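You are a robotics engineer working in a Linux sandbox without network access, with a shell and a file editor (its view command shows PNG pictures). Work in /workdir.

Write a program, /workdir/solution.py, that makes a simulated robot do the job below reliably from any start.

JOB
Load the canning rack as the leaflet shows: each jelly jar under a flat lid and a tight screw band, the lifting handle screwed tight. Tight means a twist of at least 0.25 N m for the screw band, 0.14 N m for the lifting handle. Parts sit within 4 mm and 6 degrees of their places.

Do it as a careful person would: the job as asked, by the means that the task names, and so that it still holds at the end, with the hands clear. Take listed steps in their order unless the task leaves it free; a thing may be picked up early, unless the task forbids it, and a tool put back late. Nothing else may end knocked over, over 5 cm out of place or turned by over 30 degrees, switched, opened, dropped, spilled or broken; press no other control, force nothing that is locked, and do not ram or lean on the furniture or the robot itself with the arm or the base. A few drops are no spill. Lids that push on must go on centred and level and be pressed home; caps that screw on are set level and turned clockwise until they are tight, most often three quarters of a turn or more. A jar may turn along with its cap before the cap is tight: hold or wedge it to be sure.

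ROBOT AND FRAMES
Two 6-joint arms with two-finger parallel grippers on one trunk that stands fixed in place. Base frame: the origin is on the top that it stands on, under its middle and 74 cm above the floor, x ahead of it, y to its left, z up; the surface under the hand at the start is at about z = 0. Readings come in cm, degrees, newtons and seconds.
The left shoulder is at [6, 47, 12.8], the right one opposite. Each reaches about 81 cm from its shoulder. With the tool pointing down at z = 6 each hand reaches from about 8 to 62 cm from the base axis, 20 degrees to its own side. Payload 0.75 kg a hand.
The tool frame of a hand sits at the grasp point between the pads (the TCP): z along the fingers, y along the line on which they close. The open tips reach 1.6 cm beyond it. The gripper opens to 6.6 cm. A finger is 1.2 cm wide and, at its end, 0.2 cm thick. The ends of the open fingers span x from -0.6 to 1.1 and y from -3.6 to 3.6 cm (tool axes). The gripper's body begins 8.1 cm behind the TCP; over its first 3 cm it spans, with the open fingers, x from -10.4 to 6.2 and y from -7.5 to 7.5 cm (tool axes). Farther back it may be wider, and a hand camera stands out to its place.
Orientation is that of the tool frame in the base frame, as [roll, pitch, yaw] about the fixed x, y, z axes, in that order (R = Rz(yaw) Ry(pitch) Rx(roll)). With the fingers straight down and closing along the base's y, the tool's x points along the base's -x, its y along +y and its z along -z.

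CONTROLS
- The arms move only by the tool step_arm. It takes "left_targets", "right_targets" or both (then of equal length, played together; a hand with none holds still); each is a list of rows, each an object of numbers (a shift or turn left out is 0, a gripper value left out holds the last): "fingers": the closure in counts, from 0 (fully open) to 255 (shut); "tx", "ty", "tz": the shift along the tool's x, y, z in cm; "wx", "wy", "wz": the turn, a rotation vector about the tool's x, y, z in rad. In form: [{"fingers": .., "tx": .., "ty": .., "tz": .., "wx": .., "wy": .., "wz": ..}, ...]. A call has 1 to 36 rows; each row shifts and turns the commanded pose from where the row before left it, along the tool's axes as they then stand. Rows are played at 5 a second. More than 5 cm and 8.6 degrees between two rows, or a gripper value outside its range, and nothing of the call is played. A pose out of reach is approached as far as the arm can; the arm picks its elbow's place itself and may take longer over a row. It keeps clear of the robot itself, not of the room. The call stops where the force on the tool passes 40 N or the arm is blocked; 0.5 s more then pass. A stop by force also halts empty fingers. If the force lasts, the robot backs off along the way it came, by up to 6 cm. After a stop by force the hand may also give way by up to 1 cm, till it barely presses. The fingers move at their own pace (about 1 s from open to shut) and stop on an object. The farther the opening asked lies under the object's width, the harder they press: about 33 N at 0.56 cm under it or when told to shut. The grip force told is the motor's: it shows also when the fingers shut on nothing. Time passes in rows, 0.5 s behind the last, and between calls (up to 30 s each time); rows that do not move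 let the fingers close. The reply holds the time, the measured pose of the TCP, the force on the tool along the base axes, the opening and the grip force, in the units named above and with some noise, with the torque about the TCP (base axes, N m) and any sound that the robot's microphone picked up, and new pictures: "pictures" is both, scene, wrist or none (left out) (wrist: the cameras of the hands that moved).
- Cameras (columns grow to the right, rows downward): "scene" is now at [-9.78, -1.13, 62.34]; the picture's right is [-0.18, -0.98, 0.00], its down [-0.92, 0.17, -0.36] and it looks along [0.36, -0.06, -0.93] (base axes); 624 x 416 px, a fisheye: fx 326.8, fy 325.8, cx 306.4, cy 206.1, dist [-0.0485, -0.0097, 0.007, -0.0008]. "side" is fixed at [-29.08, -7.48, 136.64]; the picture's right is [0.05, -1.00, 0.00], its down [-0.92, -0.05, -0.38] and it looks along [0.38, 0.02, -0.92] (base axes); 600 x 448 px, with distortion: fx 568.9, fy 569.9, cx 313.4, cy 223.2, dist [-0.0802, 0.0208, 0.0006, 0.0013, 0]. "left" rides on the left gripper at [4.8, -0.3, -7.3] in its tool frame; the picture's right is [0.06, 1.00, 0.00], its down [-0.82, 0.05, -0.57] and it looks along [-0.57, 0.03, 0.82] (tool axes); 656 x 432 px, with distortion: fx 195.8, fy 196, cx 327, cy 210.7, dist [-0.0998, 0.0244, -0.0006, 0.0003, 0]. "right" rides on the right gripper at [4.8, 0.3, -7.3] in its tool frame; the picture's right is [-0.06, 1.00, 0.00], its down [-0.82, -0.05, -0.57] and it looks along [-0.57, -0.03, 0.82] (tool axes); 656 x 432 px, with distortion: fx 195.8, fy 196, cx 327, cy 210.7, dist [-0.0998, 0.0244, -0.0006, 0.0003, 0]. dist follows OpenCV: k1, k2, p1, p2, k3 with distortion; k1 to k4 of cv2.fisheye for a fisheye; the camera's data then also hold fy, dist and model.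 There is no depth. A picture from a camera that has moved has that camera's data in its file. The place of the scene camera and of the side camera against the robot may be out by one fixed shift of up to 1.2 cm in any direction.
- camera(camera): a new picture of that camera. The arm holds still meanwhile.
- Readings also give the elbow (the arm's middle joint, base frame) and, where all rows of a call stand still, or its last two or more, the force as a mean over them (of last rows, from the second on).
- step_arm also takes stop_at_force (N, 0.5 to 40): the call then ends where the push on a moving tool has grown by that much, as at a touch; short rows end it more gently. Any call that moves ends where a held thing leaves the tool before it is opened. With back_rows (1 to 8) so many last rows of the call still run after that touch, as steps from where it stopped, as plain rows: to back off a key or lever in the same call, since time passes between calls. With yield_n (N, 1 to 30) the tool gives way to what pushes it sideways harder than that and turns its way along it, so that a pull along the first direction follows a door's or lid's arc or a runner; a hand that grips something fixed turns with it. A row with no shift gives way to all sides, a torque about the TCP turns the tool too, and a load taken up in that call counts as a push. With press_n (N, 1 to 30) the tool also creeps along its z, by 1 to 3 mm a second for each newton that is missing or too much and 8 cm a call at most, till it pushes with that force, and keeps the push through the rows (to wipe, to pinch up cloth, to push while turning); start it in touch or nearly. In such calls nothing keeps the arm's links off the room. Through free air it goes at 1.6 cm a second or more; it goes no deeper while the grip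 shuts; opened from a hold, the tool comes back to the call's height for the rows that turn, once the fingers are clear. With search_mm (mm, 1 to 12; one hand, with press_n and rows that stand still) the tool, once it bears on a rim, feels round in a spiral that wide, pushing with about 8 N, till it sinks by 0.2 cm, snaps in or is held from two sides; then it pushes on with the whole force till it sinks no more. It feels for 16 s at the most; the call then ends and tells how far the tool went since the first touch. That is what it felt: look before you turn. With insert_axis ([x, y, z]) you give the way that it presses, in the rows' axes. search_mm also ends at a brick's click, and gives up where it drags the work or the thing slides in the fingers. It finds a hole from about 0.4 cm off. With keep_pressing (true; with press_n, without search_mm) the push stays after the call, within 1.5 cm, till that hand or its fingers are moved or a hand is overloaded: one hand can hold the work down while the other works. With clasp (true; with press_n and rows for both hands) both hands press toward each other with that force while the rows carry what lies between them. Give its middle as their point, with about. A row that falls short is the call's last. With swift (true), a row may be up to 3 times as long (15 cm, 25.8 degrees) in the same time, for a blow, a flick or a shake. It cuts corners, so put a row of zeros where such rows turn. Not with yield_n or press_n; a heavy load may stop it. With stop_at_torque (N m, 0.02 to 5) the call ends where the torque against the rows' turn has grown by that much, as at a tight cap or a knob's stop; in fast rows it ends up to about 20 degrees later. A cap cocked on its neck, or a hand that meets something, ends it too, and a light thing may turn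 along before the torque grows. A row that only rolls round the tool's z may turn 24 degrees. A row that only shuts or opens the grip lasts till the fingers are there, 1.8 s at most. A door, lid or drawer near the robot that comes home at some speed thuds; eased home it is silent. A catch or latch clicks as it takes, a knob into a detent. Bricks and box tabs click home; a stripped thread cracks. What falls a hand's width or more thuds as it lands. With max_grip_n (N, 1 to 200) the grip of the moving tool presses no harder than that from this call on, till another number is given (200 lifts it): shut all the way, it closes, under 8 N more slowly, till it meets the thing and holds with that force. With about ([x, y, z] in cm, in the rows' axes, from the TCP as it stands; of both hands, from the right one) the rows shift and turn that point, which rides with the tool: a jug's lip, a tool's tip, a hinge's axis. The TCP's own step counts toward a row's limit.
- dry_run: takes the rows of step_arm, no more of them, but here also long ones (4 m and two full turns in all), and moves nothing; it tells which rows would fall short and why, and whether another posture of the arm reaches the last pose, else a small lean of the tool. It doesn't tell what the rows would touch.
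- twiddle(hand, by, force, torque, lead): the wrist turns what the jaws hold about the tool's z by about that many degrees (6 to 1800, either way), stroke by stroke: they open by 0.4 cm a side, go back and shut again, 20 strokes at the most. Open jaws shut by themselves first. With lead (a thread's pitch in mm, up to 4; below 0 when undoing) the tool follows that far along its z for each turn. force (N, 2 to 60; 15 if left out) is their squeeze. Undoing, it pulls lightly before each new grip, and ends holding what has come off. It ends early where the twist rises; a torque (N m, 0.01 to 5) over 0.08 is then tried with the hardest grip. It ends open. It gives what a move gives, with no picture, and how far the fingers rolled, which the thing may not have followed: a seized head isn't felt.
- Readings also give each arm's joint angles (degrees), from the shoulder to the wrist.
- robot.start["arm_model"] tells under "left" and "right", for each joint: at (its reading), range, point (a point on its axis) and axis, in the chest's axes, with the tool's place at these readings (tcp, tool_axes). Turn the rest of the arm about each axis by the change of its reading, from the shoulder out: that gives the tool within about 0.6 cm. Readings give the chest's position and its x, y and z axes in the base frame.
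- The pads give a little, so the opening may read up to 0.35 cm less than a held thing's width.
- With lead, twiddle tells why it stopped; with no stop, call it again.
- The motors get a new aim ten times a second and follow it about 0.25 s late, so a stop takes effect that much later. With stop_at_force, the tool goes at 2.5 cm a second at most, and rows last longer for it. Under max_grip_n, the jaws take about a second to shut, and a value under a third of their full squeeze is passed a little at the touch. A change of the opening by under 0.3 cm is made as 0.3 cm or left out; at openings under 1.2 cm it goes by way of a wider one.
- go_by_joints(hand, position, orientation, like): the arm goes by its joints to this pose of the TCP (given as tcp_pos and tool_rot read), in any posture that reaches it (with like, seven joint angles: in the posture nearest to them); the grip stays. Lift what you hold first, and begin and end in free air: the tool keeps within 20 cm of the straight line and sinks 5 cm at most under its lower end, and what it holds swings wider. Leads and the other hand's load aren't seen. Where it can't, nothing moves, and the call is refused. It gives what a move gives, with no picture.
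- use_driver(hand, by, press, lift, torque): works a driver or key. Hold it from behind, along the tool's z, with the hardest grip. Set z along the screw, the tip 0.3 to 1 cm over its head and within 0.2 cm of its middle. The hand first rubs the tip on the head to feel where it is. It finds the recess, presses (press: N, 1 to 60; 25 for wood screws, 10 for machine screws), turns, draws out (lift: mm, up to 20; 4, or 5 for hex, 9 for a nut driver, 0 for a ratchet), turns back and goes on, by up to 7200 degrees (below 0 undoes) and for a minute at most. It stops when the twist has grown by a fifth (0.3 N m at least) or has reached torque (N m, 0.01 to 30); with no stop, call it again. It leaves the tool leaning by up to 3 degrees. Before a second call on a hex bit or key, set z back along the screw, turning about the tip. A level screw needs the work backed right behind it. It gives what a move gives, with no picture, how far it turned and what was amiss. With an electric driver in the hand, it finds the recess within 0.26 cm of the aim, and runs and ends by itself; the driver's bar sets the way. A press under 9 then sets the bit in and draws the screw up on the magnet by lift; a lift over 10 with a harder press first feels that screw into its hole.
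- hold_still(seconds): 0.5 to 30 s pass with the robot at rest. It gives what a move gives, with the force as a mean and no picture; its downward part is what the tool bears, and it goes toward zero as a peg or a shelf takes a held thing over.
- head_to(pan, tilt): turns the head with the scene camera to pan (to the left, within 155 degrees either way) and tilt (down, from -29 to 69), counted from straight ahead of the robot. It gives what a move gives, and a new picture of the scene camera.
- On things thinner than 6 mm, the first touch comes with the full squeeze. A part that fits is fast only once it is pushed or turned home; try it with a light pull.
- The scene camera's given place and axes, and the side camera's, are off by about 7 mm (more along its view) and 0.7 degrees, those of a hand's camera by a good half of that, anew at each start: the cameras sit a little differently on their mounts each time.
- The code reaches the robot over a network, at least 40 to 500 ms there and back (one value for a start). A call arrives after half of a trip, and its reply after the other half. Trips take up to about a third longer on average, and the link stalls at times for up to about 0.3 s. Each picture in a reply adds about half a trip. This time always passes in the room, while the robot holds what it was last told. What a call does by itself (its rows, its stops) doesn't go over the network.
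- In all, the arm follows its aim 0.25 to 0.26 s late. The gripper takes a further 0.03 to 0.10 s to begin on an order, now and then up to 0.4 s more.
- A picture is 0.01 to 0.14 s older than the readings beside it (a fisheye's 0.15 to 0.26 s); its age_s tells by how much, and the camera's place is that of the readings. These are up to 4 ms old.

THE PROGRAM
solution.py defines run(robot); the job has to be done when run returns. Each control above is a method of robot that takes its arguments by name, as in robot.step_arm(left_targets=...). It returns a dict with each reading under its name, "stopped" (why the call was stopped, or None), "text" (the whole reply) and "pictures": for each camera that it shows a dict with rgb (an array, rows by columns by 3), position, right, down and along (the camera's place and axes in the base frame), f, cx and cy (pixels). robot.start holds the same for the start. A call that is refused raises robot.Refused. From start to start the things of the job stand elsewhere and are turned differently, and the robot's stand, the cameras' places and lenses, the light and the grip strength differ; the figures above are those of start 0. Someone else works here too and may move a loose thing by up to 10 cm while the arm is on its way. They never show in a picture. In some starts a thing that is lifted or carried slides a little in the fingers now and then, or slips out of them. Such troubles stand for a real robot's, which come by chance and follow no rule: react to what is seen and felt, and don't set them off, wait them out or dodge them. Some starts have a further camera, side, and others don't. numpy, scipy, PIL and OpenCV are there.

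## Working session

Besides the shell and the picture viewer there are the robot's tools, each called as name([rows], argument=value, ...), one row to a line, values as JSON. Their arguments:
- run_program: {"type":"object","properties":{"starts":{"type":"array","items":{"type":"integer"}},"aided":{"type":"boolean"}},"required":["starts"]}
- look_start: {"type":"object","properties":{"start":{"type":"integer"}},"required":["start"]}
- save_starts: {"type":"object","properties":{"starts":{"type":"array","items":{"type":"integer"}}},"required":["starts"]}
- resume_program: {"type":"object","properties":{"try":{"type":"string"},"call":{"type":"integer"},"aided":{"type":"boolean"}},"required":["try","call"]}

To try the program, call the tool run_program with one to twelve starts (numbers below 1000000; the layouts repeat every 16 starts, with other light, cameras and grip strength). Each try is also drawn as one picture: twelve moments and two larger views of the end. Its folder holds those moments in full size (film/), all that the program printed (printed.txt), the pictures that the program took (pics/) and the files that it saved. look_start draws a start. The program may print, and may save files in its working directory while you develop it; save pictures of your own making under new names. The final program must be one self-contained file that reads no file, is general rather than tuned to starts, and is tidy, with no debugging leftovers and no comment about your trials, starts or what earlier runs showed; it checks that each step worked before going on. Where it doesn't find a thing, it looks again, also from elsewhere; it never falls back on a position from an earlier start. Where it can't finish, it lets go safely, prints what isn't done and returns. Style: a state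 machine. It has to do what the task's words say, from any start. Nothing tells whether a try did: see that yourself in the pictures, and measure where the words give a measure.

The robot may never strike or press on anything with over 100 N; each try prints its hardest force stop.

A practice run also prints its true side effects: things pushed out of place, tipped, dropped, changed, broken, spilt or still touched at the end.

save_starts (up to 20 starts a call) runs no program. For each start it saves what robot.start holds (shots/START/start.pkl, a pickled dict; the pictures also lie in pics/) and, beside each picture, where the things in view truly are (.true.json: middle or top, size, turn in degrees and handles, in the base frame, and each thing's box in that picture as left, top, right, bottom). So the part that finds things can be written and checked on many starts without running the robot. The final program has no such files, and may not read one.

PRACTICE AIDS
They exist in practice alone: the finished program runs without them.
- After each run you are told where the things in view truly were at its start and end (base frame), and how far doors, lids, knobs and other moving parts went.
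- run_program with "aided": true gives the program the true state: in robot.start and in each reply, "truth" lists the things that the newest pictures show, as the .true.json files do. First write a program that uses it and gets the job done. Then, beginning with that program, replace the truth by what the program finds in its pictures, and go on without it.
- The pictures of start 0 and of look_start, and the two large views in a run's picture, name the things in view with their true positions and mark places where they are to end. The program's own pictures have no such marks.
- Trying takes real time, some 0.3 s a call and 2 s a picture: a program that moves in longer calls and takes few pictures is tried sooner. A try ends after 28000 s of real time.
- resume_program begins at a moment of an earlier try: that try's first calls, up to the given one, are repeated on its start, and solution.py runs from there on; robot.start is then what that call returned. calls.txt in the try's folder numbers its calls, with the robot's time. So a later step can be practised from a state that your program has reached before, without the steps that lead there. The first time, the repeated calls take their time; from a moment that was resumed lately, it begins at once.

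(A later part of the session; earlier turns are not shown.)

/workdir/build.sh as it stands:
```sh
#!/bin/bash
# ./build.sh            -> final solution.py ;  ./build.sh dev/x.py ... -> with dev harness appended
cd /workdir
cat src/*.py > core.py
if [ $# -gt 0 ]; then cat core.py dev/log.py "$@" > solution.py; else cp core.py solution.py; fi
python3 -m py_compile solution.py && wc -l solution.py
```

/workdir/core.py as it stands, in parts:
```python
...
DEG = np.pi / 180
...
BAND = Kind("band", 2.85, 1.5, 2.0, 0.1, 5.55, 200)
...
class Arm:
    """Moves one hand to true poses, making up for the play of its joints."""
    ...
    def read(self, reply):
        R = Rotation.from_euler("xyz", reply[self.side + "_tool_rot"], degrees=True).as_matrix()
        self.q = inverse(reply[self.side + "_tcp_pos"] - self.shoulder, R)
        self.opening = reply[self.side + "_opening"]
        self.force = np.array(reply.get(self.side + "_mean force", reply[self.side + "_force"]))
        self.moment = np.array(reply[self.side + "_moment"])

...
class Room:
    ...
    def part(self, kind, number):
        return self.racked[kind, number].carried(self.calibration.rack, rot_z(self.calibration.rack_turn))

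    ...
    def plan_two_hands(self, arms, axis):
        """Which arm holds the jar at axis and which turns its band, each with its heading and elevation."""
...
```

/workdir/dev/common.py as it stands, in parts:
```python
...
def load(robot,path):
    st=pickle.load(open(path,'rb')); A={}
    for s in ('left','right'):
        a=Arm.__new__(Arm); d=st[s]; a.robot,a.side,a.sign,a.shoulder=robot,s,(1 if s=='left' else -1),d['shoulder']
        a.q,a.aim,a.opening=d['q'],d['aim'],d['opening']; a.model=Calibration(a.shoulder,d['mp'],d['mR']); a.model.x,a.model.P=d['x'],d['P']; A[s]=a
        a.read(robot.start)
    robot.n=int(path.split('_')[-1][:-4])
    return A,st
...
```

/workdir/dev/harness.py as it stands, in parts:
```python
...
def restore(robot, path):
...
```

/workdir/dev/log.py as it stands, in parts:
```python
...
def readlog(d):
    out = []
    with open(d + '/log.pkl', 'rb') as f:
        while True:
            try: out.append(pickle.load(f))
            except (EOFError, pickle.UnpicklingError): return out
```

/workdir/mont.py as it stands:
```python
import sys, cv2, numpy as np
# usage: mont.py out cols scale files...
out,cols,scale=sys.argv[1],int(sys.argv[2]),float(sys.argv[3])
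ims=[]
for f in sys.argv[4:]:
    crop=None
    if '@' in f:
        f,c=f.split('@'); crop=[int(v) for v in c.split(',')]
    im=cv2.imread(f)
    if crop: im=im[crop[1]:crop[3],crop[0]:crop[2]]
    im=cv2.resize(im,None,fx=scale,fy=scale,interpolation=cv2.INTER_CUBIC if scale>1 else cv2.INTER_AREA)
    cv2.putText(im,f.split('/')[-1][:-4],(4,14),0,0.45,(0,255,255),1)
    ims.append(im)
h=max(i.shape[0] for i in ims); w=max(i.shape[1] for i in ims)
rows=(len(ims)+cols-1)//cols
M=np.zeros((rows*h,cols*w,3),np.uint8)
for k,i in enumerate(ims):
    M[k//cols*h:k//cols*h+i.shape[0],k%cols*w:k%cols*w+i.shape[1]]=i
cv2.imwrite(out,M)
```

```bash
cd /workdir; grep -n -B22 -A6 "held thing left" runs/018_start103/printed.txt | head -50 | cut -c1-180; echo; grep -n -B8 -A12 "did not get the lid" runs/018_start105/printed.txt | cut -c1-180
```

```text
308-    657 grip left 5.57 32.5 moved [0.16 0.01 0.03] M [ 0.14  0.2  -0.06]
309-    658 two hands [-0.27 -0.3   0.42] [-0.08, -0.03, -0.35] F [-5.7  12.01 -0.09]
310-    659 two hands [-0.22 -0.28  0.45] [-0.04, 0.01, -0.32] F [-6.33 14.08  0.11]
311-    660 two hands [-0.16 -0.34  0.47] [0.02, 0.0, -0.36] F [-7.23 17.44  1.11]
312-    661 two hands [-0.14 -0.36  0.72] [-0.08, -0.02, -0.59] F [-9.07 19.65  1.62]
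313-671 t=1109 tighten_band right band 3
314-    673 rack True [28.65 -0.72] 0.8
315-    673 truth screw band [33.2, -5.3, 7.0] yaw -61.0 tilt 0 expected [33.19 -5.31  7.03]
316-    678 settle right [32.55 -8.96  6.07] from [-0.04 -0.05 -0.14] to [0.05 0.13 0.05] tilt 0.5 calls 1
317-    683 creep 0.05880487349028413 [33.04 -6.19  4.88] miss [-0.05 -0.07 -0.04] F [-5.  -5.7  3.7]
318-    684 grip right 5.52 32.5 moved [0.12 0.02 0.03] M [0.35 0.02 0.17]
319-    692 settle left [33.37 -3.11 10.91] from [ 0.15 -0.43  0.29] to [ 0.05 -0.22 -0.22] tilt 0.4 calls 5
320-    698 creep -0.06034324127775804 [33.23 -4.89  8.36] miss [-0.04 -0.05 -0.04] F [-8.9 13.8 -0.3]
321-    699 grip left 5.54 32.5 moved [ 0.02 -0.05 -0.01] M [-0.31 -0.13  0.13]
322-    700 two hands [-0.15 -0.62  0.41] [-0.08, 0.1, -0.14] F [-10.8   12.78   0.02]
323-    701 two hands [-0.34 -0.23  0.56] [0.0, 0.13, -0.36] F [-11.21  13.49   0.07]
324-711 t=1186 stand_handle right band None
325-    713 truth lifting handle [30.5, 26.0, 1.5] yaw 164.0 tilt 90 expected [30.5 26.   1.5]
326-    715 truth lifting handle [30.5, 26.0, 1.5] yaw 164.0 tilt 90 expected [30.5 26.   1.5]
327-    716 settle left [27.61 26.83  5.81] from [ 1.41 -0.51  0.54] to [ 0.1   0.07 -0.02] tilt 0.3 calls 1
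328-    723 creep -0.0025002815192739177 [28.89 26.46  2.16] miss [ 0.09 -0.07  0.03] F [-0.9 -2.1  6. ]
329-    724 grip left 0.87 33.0 moved [ 0.05 -0.01 -0.04] M [-0.12 -0.05  0.02]
330:      ! 726 stopped in row 1 (left hand): the held thing left the tool; the commanded pose is now the measured one {'stopped in row 1 (left hand)': 'the held thing left the too
331:stand_handle: the left hand was stopped: stopped in row 1 (left hand): the held thing left the tool; the commanded pose is now the measured one
332-726 t=1208 recover left band None
333-729 t=1212 survey left band None
334-732 t=1220 stand_handle left band None
335-    734 truth lifting handle [30.6, 25.7, 1.5] yaw -106.0 tilt 90 expected [30.6 25.7  1.5]
336-    736 truth lifting handle [30.6, 25.7, 1.5] yaw -106.0 tilt 90 expected [30.6 25.7  1.5]
337-    739 settle left [29.78 22.83  5.74] from [0.3  1.23 0.46] to [ 0.06  0.1  -0.03] tilt 0.7 calls 3

131-    312 rack True [27.51 10.53] 2.6
132-    312 truth flat lid [22.6, 14.9, 7.3] yaw -58.0 tilt 0 expected [22.71 15.01  7.32]
133-313 t=454 fetch right lid 0
134-    315 truth flat lid [44.3, -30.8, 1.7] yaw -69.0 tilt 0 expected [ 44.3  -30.8    1.71]
135-    317 truth flat lid [44.3, -30.8, 1.7] yaw -69.0 tilt 0 expected [ 44.3  -30.8    1.71]
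136-    318 settle right [ 44.55 -30.69   4.39] from [-0.18  0.07  0.  ] to [-0.    0.05  0.08] tilt 0.4 calls 1
137-    321 creep -0.09176328183866023 [ 44.55 -30.69   3.14] miss [-0.03  0.   -0.09] F [-1.6 -0.7  4.1]
138-    322 grip right 3.31 9.7 moved [-0.16  0.26 -0.01] M [-0.14  0.17 -0.03]
139:fetch: the fingers did not get the lid
140-322 t=469 recover right lid 0
141-325 t=473 survey right lid 0
142-328 t=477 fetch right lid 0
143-    330 truth flat lid [44.3, -31.3, 1.7] yaw -76.0 tilt 0 expected [ 44.3  -31.3    1.71]
144-    332 truth flat lid [44.3, -31.3, 1.7] yaw -76.0 tilt 0 expected [ 44.3  -31.3    1.71]
145-    333 settle right [ 44.55 -31.2    4.47] from [0.05 0.27 0.  ] to [-0.08 -0.07 -0.07] tilt 0.3 calls 1
146-    336 creep 0.03033007670934129 [ 44.55 -31.2    3.14] miss [0.07 0.   0.03] F [3.  0.7 5.7]
147-    337 grip right 4.84 9.5 moved [-0.13 -0.08 -0.24] M [-0.16  0.21  0.02]
148-338 t=490 relay right lid 0
149-    341 held off [0.02 0.01 0.18] tilt 2 vs 1.5
150-    345 settle right [13.11  2.15  2.25] from [ 0.11 -0.    0.03] to [0.   0.01 0.03] tilt 0.3 calls 3
151-    350 creep 0.09256029574092084 [13.11  2.15  1.35] miss [0.07 0.06 0.09] F [-1.  -8.7  7.9]
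```

```bash
cd /workdir; for s in 100 106 107; do echo == $s; grep "tighten_band\|two hands\|grip " runs/018_start$s/printed.txt | awk '/tighten_band/{f=1} f' | sed 's/F \[.*//; s/two hands//; s/moved.*M/M/' | awk '{ if ($0 ~ /tighten/) {printf "\n%s\n", $0} else if ($0 ~ /grip/) {printf " | G%s/%s ", $4,$5} else { gsub(/[\[\],]/," "); printf " (%s %s)", $4, $7 } }' | cut -c1-900; echo; done
```

```text
== 100

578 t=882 tighten_band right band 0
 | G5.51/33.3  | G5.54/32.9  (0.75 -0.39)
612 t=951 tighten_band right band 1
 | G5.43/32.7  | G5.54/33.2  (0.64 -0.53)
647 t=1022 tighten_band right band 2
 | G5.48/32.6  | G5.51/32.7  (0.53 -0.41)
681 t=1094 tighten_band right band 3
 | G5.48/32.4  | G5.54/32.8  (0.43 -0.19) (0.63 -0.39) | G0.89/32.3  | G2.89/33.0  | G2.89/32.7  | G2.89/33.2  | G2.86/32.7  | G2.65/32.9  | G2.54/32.9 

== 106

661 t=1301 tighten_band left band 0
 | G5.52/26.4  | G5.57/26.8  (0.22 0.11) (0.16 -0.06) (0.11 -0.11) (0.17 0.02) | G5.57/27.0  (0.25 0.0) (0.23 -0.04) (0.21 -0.05) (0.14 -0.03) | G5.57/26.7  (0.24 0.04) (0.24 0.03) (0.16 -0.03) (0.15 -0.01) | G5.49/26.6  (0.24 0.08) (0.21 0.05) (0.22 -0.04) (-0.07 -0.07) | G5.57/26.7  (0.2 -0.03) (0.22 -0.19) (0.18 -0.19) (0.13 -0.12) | G5.57/26.6  (0.21 0.12) (0.24 -0.07) (0.15 -0.04) (0.15 0.0) | G5.54/26.9 
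tighten_band: the band does not get tight

770 t=1496 tighten_band left band 0
 | G5.52/26.9  | G5.54/26.7  (0.1 -0.07) (0.17 -0.11) (0.19 -0.06) (0.14 -0.07) | G5.52/26.8  (0.25 0.03) (0.23 -0.01) (0.14 -0.01) (0.22 0.02) | G5.57/27.1  (0.51 -0.23) (0.59 -0.33) (0.42 -0.27) (0.24 -0.17) | G5.52/26.7  (0.48 -0.19) (0.5 -0.29) (0.47 -0.29) (0.32 -0.19) | G5.52/27.0  (0.3 -0.17) (0.56 -0.33) (0.5 -0.38) (0.27 -0.26) | G5.49/26.7  (0.71 -0.41)
852 t=1657 tighten_band left band 1
 | G5.46/27.0  | G5.52/26.9  (0.29 -0.37) (0.6 -0.38)
888 t=1747 tighten_band left band 2
 | G5.52/27.0  | G5.54/27.3  (0.55 -0.27) (0.61 -0.4)
924 t=1833 tighten_band left band 3
 | G5.52/26.9  | G5.54/27.1  (0.65 -0.37) | G0.9/27.1  | G2.88/27.4  | G2.88/27.2  | G2.88/27.2  | G2.72/27.1  | G2.58/26.4  | G2.46/28.0  | G2.86/26.8 

== 107

507 t=881 tighten_band right band 0
 | G5.46/25.2  | G5.54/24.8  (0.18 0.14) (0.24 0.17) (0.16 0.18) (0.14 0.15) | G5.59/24.6  (0.17 0.08) (0.16 0.02) (0.17 0.01) (0.15 0.03) | G5.56/24.8  (0.13 0.09) (0.17 0.1) (0.19 0.0) (0.17 0.03) | G5.48/25.1  (0.18 0.11) (0.17 0.08) (0.14 0.09) (0.17 0.1) | G5.56/24.5  (0.14 0.05) (0.17 -0.04) (0.21 -0.01) (0.18 0.03) | G5.56/24.5  (0.26 0.04) (0.21 0.06) (0.17 0.04) (0.14 0.03) | G5.56/24.4 
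tighten_band: the band does not get tight

601 t=1038 tighten_band right band 0
 | G5.46/24.5  | G5.56/24.9  (0.21 0.15) (0.17 0.11) (0.16 0.08) (0.19 0.09) | G5.52/24.9  (0.21 -0.02) (0.46 -0.22) (0.67 -0.36)
655 t=1144 tighten_band right band 1
 | G5.48/23.8  | G5.59/24.7  (0.18 -0.2) (0.3 -0.24) (0.41 -0.27) (0.48 -0.36) | G5.59/25.3  (0.39 -0.32) (0.3 -0.23) (0.4 -0.13) (0.47 -0.4) | G5.52/24.3  (0.56 -0.32) (0.35 -0.23) (0.48 -0.37) (0.49 -0.48) | G5.46/24.6  (0.29 -0.19) (0.33 -0.21) (0.4 -0.31) (0.51 -0.42)
720 t=1272 tighten_band right band 2
 | G5.46/24.3  | G5.54/24.3  (0.43 -0.32) (0.41 -0.39) (0.36 -0.4) (0.28 -0.28) | G5.54/25.4  (0.46 -0.37) (0.51 -0.49)
772 t=1378 tighten_band right band 3
 | G5.5/25.1  | G5.59/25.0  (0.38 -0.11) (0.45 -0.2) (0.25 -0.25) (0.45 -0.31) | G5.56/24.4  (0.54 -0.26) (0.43 -0.21) (0.26 -0.12) (0.4 -0.27) | G5.56/25.1  (0.48 -0.24) (0.44 -0.22) (0.29 -0.14) (0.42 -0.2) | G5.56/24.8  (0.53 -0.26) (0.29 -0.26) (0.3 -0.11) (0.27 -0.12) | G5.56/25.0  (0.55 -0.31) (0.5 -0.22) (0.29 -0.18) (0.37 -0.17) | G5.56/25.0  (0.55 -0.29) (0.49 -0.34) (0.32 -0.13) (0.37 -0.21) | G5.56/25.1 
tighten_band: the band does not get tight

877 t=1557 tighten_band right band 3
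 | G5.52/24.6  | G5.54/25.0  (0.58 -0.42)
```

```bash
cd /workdir; for s in 100 103 106; do echo == $s; awk '/screw_band/{f=1} /fetch|tighten/{f=0} f' runs/018_start$s/printed.txt | grep "screw_band\|roll\|bear\|truth\|grip" | sed 's/F \[[^]]*\]//; s/moved.*M/M/' | cut -c1-120 | head -40; done
```

```text
== 100
426 t=608 screw_band right band 2
    427 bear [ 29.54 -14.74   8.78] -> [ 29.54 -14.75   8.77] 
    428 roll q6 170 [ 29.58 -14.87   8.16]  M [ 0.23 -0.02  0.  ] open 5.48
    429 bear [ 29.58 -14.87   8.16] -> [ 29.58 -14.87   8.16] 
    431 roll q6 -99 [ 29.52 -15.13   7.93]  M [ 0.25 -0.13 -0.02] open 6.59
    432 grip right 5.51 32.9 M [-0.15  0.   -0.01]
    433 bear [ 29.58 -15.08   7.93] -> [ 29.64 -14.99   7.82] 
    434 roll q6 170 [ 29.56 -14.9    7.42]  M [0.25 0.36 0.06] open 5.48
    435 bear [ 29.56 -14.9    7.42] -> [ 29.55 -14.91   7.42] 
    437 roll q6 -99 [ 29.52 -15.33   7.17]  M [ 0.1  -0.01 -0.04] open 6.56
    438 grip right 5.51 32.4 M [-0.26  0.28 -0.07]
    439 bear [ 29.52 -15.23   7.21] -> [ 29.58 -15.08   6.99] 
    440 roll q6 170 [ 29.57 -14.94   6.8 ]  M [0.16 0.08 0.11] open 5.48
    447 truth screw band [29.5, -15.1, 7.0] yaw -81.0 tilt 0 expected [ 29.57 -14.74   7.6 ]
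476 t=692 screw_band right band 0
    477 bear [38.7  -5.6   8.78] -> [38.72 -5.63  8.76] 
    478 roll q6 170 [38.69 -5.66  8.27]  M [0.08 0.16 0.06] open 5.48
    479 bear [38.69 -5.66  8.27] -> [38.69 -5.65  8.27] 
    481 roll q6 -99 [38.33 -5.84  7.83]  M [ 0.27 -0.1  -0.04] open 6.59
    482 grip right 5.51 32.6 M [ 0.26 -0.06  0.08]
    483 bear [38.34 -5.79  7.84] -> [38.4  -5.71  7.69] 
    484 roll q6 170 [38.57 -5.86  7.43]  M [0.4  0.15 0.13] open 5.48
    491 truth screw band [38.7, -5.6, 7.0] yaw 75.0 tilt 0 expected [38.66 -5.59  7.6 ]
519 t=772 screw_band right band 3
    520 bear [ 38.86 -14.88   8.5 ] -> [ 38.87 -14.87   8.5 ] 
    521 roll q6 170 [ 38.85 -14.84   8.1 ]  M [-0.29  0.23  0.  ] open 5.48
    522 bear [ 38.85 -14.84   8.1 ] -> [ 38.85 -14.85   8.12] 
    524 roll q6 -99 [ 38.63 -15.06   7.76]  M [ 0.2  -0.23 -0.02] open 6.56
    525 grip right 5.48 32.6 M [ 0.08  0.17 -0.04]
    526 bear [ 38.62 -15.04   7.76] -> [ 38.66 -15.02   7.73] 
    527 roll q6 170 [ 38.69 -14.88   7.37]  M [0.26 0.25 0.06] open 5.48
    528 bear [ 38.69 -14.88   7.37] -> [ 38.68 -14.9    7.37] 
    530 roll q6 -99 [ 38.56 -15.16   7.1 ]  M [ 0.23 -0.1  -0.06] open 6.56
    531 grip right 5.48 32.7 M [ 0.3  -0.23 -0.03]
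    532 bear [ 38.66 -15.09   7.06] -> [ 38.71 -15.04   7.  ] 
    533 roll q6 169 [ 38.68 -14.85   6.87]  M [ 0.41 -0.07  0.13] open 5.48
    540 truth screw band [38.6, -14.9, 7.0] yaw -67.0 tilt 0 expected [ 38.79 -14.92   7.6 ]
563 t=852 screw_band right band 1
    564 bear [29.76 -5.58  8.64] -> [29.76 -5.57  8.59] 
    565 roll q6 170 [29.66 -5.42  8.1 ]  M [-0.03  0.34  0.03] open 5.48
== 103
354 t=528 screw_band right band 2
    355 bear [24.14 -4.82  8.76] -> [24.16 -4.83  8.71] 
    356 roll q6 170 [24.08 -4.68  8.16]  M [0.08 0.05 0.13] open 5.47
    357 bear [24.08 -4.68  8.16] -> [24.07 -4.68  8.17] 
    359 roll q6 -100 [24.06 -5.01  7.8 ]  M [ 0.1  -0.04 -0.07] open 6.58
    360 grip right 5.52 32.9 M [-0.3   0.2   0.02]
    361 bear [24.06 -4.96  7.82] -> [24.19 -4.7   7.49] 
    362 roll q6 169 [24.19 -4.71  7.03]  M [ 0.48 -0.09  0.13] open 5.47
    363 bear [24.19 -4.71  7.03] -> [24.19 -4.71  7.04] 
    365 roll q6 -99 [24.02 -5.13  6.77]  M [ 0.03 -0.09  0.01] open 6.58
    366 grip right 5.54 33.1 M [ 0.3  -0.24 -0.01]
    367 bear [24.04 -5.    6.8 ] -> [24.08 -4.93  6.69] 
    368 roll q6 170 [24.06 -4.89  6.25]  M [0.18 0.21 0.14] open 5.5
    369 bear [24.06 -4.89  6.25] -> [24.05 -4.9   6.26] 
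    371 roll q6 -100 [23.95 -5.26  5.87]  M [ 0.13 -0.14 -0.03] open 6.6
    372 grip right 5.54 32.4 M [-0.27  0.14 -0.02]
    373 bear [24.02 -5.2   5.88] -> [24.05 -5.18  5.79] 
    374 roll q6 169 [23.97 -5.07  5.55]  M [0.44 0.19 0.2 ] open 5.5
    381 truth screw band [24.0, -5.1, 7.0] yaw -29.0 tilt 0 expected [24.19 -5.09  7.6 ]
405 t=621 screw_band right band 3
    406 bear [33.3  -5.01  8.85] -> [33.32 -5.    8.75] 
    407 roll q6 170 [33.32 -4.93  7.73]  M [0.29 0.1  0.08] open 5.47
    408 bear [33.32 -4.93  7.73] -> [33.33 -4.93  7.73] 
    410 roll q6 -100 [33.28 -5.19  7.47]  M [ 0.26 -0.11 -0.09] open 6.58
    411 grip right 5.47 32.7 M [ 0.28 -0.24 -0.04]
    412 bear [33.28 -5.17  7.56] -> [33.31 -5.07  7.4 ] 
    413 roll q6 169 [33.21 -4.94  6.75]  M [-0.1   0.05  0.14] open 5.47
    414 bear [33.21 -4.94  6.75] -> [33.22 -4.95  6.75] 
    416 roll q6 -100 [33.17 -5.2   6.56]  M [ 0.08 -0.08 -0.05] open 6.58
    417 grip right 5.5 32.9 M [-0.24  0.1   0.04]
    418 bear [33.19 -5.17  6.54] -> [33.21 -5.13  6.47] 
    419 roll q6 169 [33.14 -4.99  6.13]  M [0.25 0.15 0.14] open 5.47
    426 truth screw band [33.1, -5.1, 7.0] yaw -61.0 tilt 0 expected [33.23 -5.14  7.6 ]
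451 t=699 screw_band right band 1
    452 bear [23.83  4.06  8.86] -> [23.88  4.1   8.62] 
    453 roll q6 170 [23.89  4.09  8.03]  M [ 0.32 -0.15  0.08] open 5.57
    454 bear [23.89  4.09  8.03] -> [23.89  4.08  8.04] 
    456 roll q6 -100 [23.8   3.83  7.75]  M [ 0.39 -0.1  -0.07] open 6.55
    457 grip right 5.57 32.7 M [ 0.03  0.07 -0.03]
    458 bear [23.81  3.84  7.75] -> [23.81  3.92  7.69] 
== 106
432 t=820 screw_band left band 3
    433 bear [36.52  6.63  8.79] -> [36.52  6.65  8.39] 
    434 roll q6 170 [36.47  6.63  7.89]  M [-0.34 -0.23  0.07] open 5.49
    435 bear [36.47  6.63  7.89] -> [36.47  6.65  7.91] 
    437 roll q6 -100 [36.41  6.89  7.82]  M [-0.22 -0.1  -0.01] open 6.58
    438 grip left 5.52 26.8 M [-0.19 -0.01  0.02]
    439 bear [36.45  6.88  7.85] -> [36.52  6.74  7.65] 
    440 roll q6 170 [36.44  6.6   7.24]  M [ 0.09 -0.02  0.11] open 5.49
    441 bear [36.44  6.6   7.24] -> [36.44  6.62  7.27] 
    443 roll q6 -100 [36.47  6.92  7.09]  M [-0.01 -0.07 -0.02] open 6.58
    444 grip left 5.49 27.4 M [-0.33 -0.35  0.03]
    445 bear [36.54  6.86  7.09] -> [36.57  6.77  6.84] 
    446 roll q6 169 [36.39  6.65  6.7 ]  M [-0.25 -0.23  0.19] open 5.49
    453 truth screw band [36.4, 6.4, 7.0] yaw -166.0 tilt 0 expected [36.57  6.52  7.6 ]
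495 t=953 screw_band left band 2
    496 bear [27.11  6.72  8.75] -> [27.16  6.74  8.61] 
    497 roll q6 170 [27.14  6.72  8.17]  M [0.46 0.11 0.04] open 5.49
    498 bear [27.14  6.72  8.17] -> [27.1   6.73  8.17] 
    500 roll q6 -100 [26.96  6.92  8.11]  M [-0.08 -0.11 -0.06] open 6.58
    501 grip left 5.52 27.0 M [0.1  0.02 0.03]
    502 bear [26.97  6.89  8.11] -> [27.11  6.72  7.87] 
    503 roll q6 169 [27.14  6.7   7.42]  M [0.42 0.06 0.06] open 5.49
    504 bear [27.14  6.7   7.42] -> [27.14  6.71  7.43] 
    506 roll q6 -100 [27.    6.87  7.3 ]  M [ 0.16  0.16 -0.04] open 6.58
    507 grip left 5.49 26.4 M [ 0.37  0.17 -0.04]
    508 bear [27.03  6.86  7.29] -> [27.09  6.78  7.09] 
    509 roll q6 170 [27.03  6.78  6.75]  M [ 0.25 -0.04  0.11] open 5.49
    516 truth screw band [27.0, 6.8, 7.0] yaw -38.0 tilt 0 expected [27.    6.79  7.6 ]
567 t=1099 screw_band left band 1
    568 bear [27.45 16.06  8.76] -> [27.46 16.01  8.54] 
    569 roll q6 170 [27.34 15.93  7.88]  M [-0.07  0.16  0.12] open 5.49
    570 bear [27.34 15.93  7.88] -> [27.33 15.96  7.87] 
    572 roll q6 -100 [27.44 16.22  7.71]  M [ 0.01  0.02 -0.02] open 6.58
    573 grip left 5.49 27.2 M [-0.22 -0.06  0.02]
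    574 bear [27.44 16.23  7.73] -> [27.45 16.21  7.67] 
    575 roll q6 170 [27.33 15.99  7.25]  M [-0.14  0.01  0.13] open 5.49
    576 bear [27.33 15.99  7.25] -> [27.32 16.01  7.25] 
    578 roll q6 -99 [27.28 16.25  7.05]  M [-0.15 -0.21 -0.04] open 6.58
    579 grip left 5.49 27.2 M [-0.26 -0.04  0.03]
    580 bear [27.3  16.24  7.07] -> [27.39 16.14  6.88] 
```

```bash
cd /workdir; cat > dev/load.py <<'E'
import sys, os; sys.path.insert(0,'/workdir')
exec(open('/workdir/core.py').read()); exec(open('/workdir/dev/log.py').read()); exec(open('/workdir/dev/harness.py').read().split("_look = Arm.look")[0])
class FakeRobot:
    class Refused(Exception): pass
def job_at(d, n):
    L = readlog(d); r = FakeRobot()
    cur = dict(L[0][2])
    for name,k,o,m in L:
        if o and m <= n and 'left_tcp_pos' in o: cur = dict(cur, **o)
    r.start = cur
    job = restore(r, '%s/state_%d.pkl' % (d, n)); return job, L
E
./build.sh >/dev/null; cat > /tmp/a.py <<'E'
exec(open('/workdir/dev/load.py').read())
job, L = job_at('runs/018_start102', 625)
band = job.room.part(BAND, 1); plan = job.room.plan_two_hands(job.arms, band.p)
print([(a.side, h/DEG, e/DEG) for a,h,e in plan])
for name,k,o,m in L:
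    if m in (628,629) and o: print(m, name, [ (a, len(b)) for a,b in k.items() if 'targets' in a], o['left_tcp_pos'], o['right_tcp_pos'], o['right_tool_rot'], o['right_joint angles'], o['right_elbow'])
job, L = job_at('runs/018_start101', 131)
for name,k,o,m in L:
    if m in (135,136,144,152) and o: print(m, name, o['left_tcp_pos'], o['left_tool_rot'], o['left_joint angles'])
L = readlog('runs/003_start0')
for e in L:
    if e[0]=='dry_run': print(e[1], {k:v for k,v in e[2].items() if k not in ('pictures',)})
E
python3 /tmp/a.py; ls runs/018_start102/film
```

```text
[('right', np.float64(10.0), np.float64(19.0)), ('left', np.float64(-118.16756487483585), np.float64(75.0))]
628 step_arm [('left_targets', 30)] [33.77, 47.23, 21.88] [33.46, -46.85, 22.82] [-179.9, 3.5, 176.0] [0.5, -18.2, 0.0, 109.0, -0.3, 85.8, 4.5] [2.3, -47.01, 43.19]
629 step_arm [('right_targets', 25)] [33.78, 47.26, 22.07] [19.33, 13.34, 15.92] [163.6, 71.8, 175.5] [95.3, 50.3, 0.0, 50.2, -73.9, 80.0, 103.2] [3.5, -20.21, 27.39]
135 step_arm [19.79, 46.39, 9.43] [177.3, 1.5, 146.5] [4.9, -41.5, 0.0, 150.7, -1.8, 68.3, -28.0]
136 step_arm [19.77, 46.4, 9.41] [177.4, 1.4, 146.5] [4.9, -41.5, 0.0, 150.7, -1.8, 68.3, -28.0]
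144 step_arm [19.62, 46.48, 9.87] [177.2, 0.5, 146.4] [5.5, -41.6, 0.0, 149.8, -2.4, 70.2, -27.4]
152 step_arm [19.59, 46.61, 10.02] [176.9, 0.5, 146.8] [5.2, -42.0, 0.0, 149.7, -2.6, 70.5, -27.2]
00_0s.png
01_46s.png
02_81s.png
03_147s.png
04_209s.png
05_327s.png
06_454s.png
07_655s.png
08_768s.png
09_946s.png
10_1072s.png
11_1177s.pngTraceback (most recent call last):
  File "/tmp/a.py", line 10, in <module>
    L = readlog('runs/003_start0')
  File "<string>", line 26, in readlog
FileNotFoundError: [Errno 2] No such file or directory: 'runs/003_start0/log.pkl'
```

```bash
cd /workdir; for s in 106 107; do echo == $s; awk '/screw_band .* 0$/{f=1} /fetch|tighten/{f=0} f' runs/018_start$s/printed.txt | grep "screw_band\|roll\|bear\|truth\|grip" | sed 's/F \[[^]]*\]//; s/moved.*M/M/' | cut -c1-120 | head -40; done; python3 mont.py /tmp/m.png 2 1.0 runs/018_start102/film/11*.png runs/018_start103/film/11*.png
```

```text
== 106
640 t=1248 screw_band left band 0
    641 bear [36.46 15.84  8.82] -> [36.47 15.85  8.32] 
    642 roll q6 170 [36.49 15.9   7.66]  M [0.49 0.16 0.03] open 5.54
    643 bear [36.49 15.9   7.66] -> [36.47 15.89  7.65] 
    645 roll q6 -99 [36.35 16.08  7.48]  M [ 0.07  0.08 -0.06] open 6.55
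    646 grip left 5.57 26.9 M [-0.07 -0.05  0.  ]
    647 bear [36.35 16.09  7.47] -> [36.45 15.97  7.26] 
    648 roll q6 169 [36.46 15.91  6.75]  M [-0.54 -0.2   0.09] open 5.35
    649 bear [36.46 15.91  6.75] -> [36.43 15.93  6.76] 
    651 roll q6 -99 [36.19 16.09  6.5 ]  M [ 0.02 -0.1  -0.04] open 6.61
    652 grip left 5.46 27.4 M [-0.16 -0.12  0.06]
    653 bear [36.3  16.14  6.48] -> [36.36 16.14  6.42] 
    654 roll q6 169 [36.26 16.17  6.1 ]  M [ 0.25 -0.18  0.09] open 5.43
    661 truth screw band [36.2, 16.1, 7.2] yaw 67.0 tilt 0 expected [36.17 16.03  7.6 ]
== 107
492 t=846 screw_band right band 0
    493 bear [33.17 -0.84  8.85] -> [33.23 -0.79  8.41] 
    494 roll q6 169 [33.17 -0.69  7.23]  M [0.1  0.06 0.03] open 5.48
    495 bear [33.17 -0.69  7.23] -> [33.17 -0.7   7.24] 
    497 roll q6 -100 [33.13 -0.72  7.18]  M [ 0.13  0.03 -0.04] open 6.59
    498 grip right 5.48 24.8 M [ 0.17 -0.14 -0.01]
    499 bear [33.13 -0.75  7.17] -> [33.12 -0.77  6.74] 
    500 roll q6 169 [33.29 -0.77  6.81]  M [-0.2   0.04  0.18] open 5.35
    507 truth screw band [33.2, -0.8, 7.2] yaw 57.0 tilt 0 expected [33.25 -0.69  7.6 ]
```

```bash
cd /workdir; ls; wc -l src/*.py dev/*.py
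```

```text
__pycache__
build.sh
core.py
dev
mont.py
old
pics
runs
shots
solution.py
src
start0
tools_overview.py
   227 src/a_geometry.py
   255 src/b_calib.py
   209 src/d_arm.py
   210 src/e_room.py
   483 src/f_job.py
    12 dev/an1.py
    20 dev/an2.py
    18 dev/an3.py
    17 dev/an4.py
    48 dev/an5.py
    21 dev/an6.py
    52 dev/an7.py
    43 dev/an8.py
    26 dev/an9.py
    26 dev/armx.py
    19 dev/carve.py
    16 dev/cfg.py
    34 dev/cheat.py
    42 dev/common.py
    83 dev/harness.py
    32 dev/kin.py
    26 dev/layouts.py
    11 dev/load.py
    29 dev/log.py
    38 dev/plantest.py
    14 dev/plantest2.py
    14 dev/stiff.py
    14 dev/t.py
    57 dev/twohand.py
    25 dev/views.py
    79 dev/vis0.py
    58 dev/x0.py
    53 dev/x1.py
    35 dev/x2.py
    44 dev/x3.py
    16 dev/x4.py
  2406 total
```

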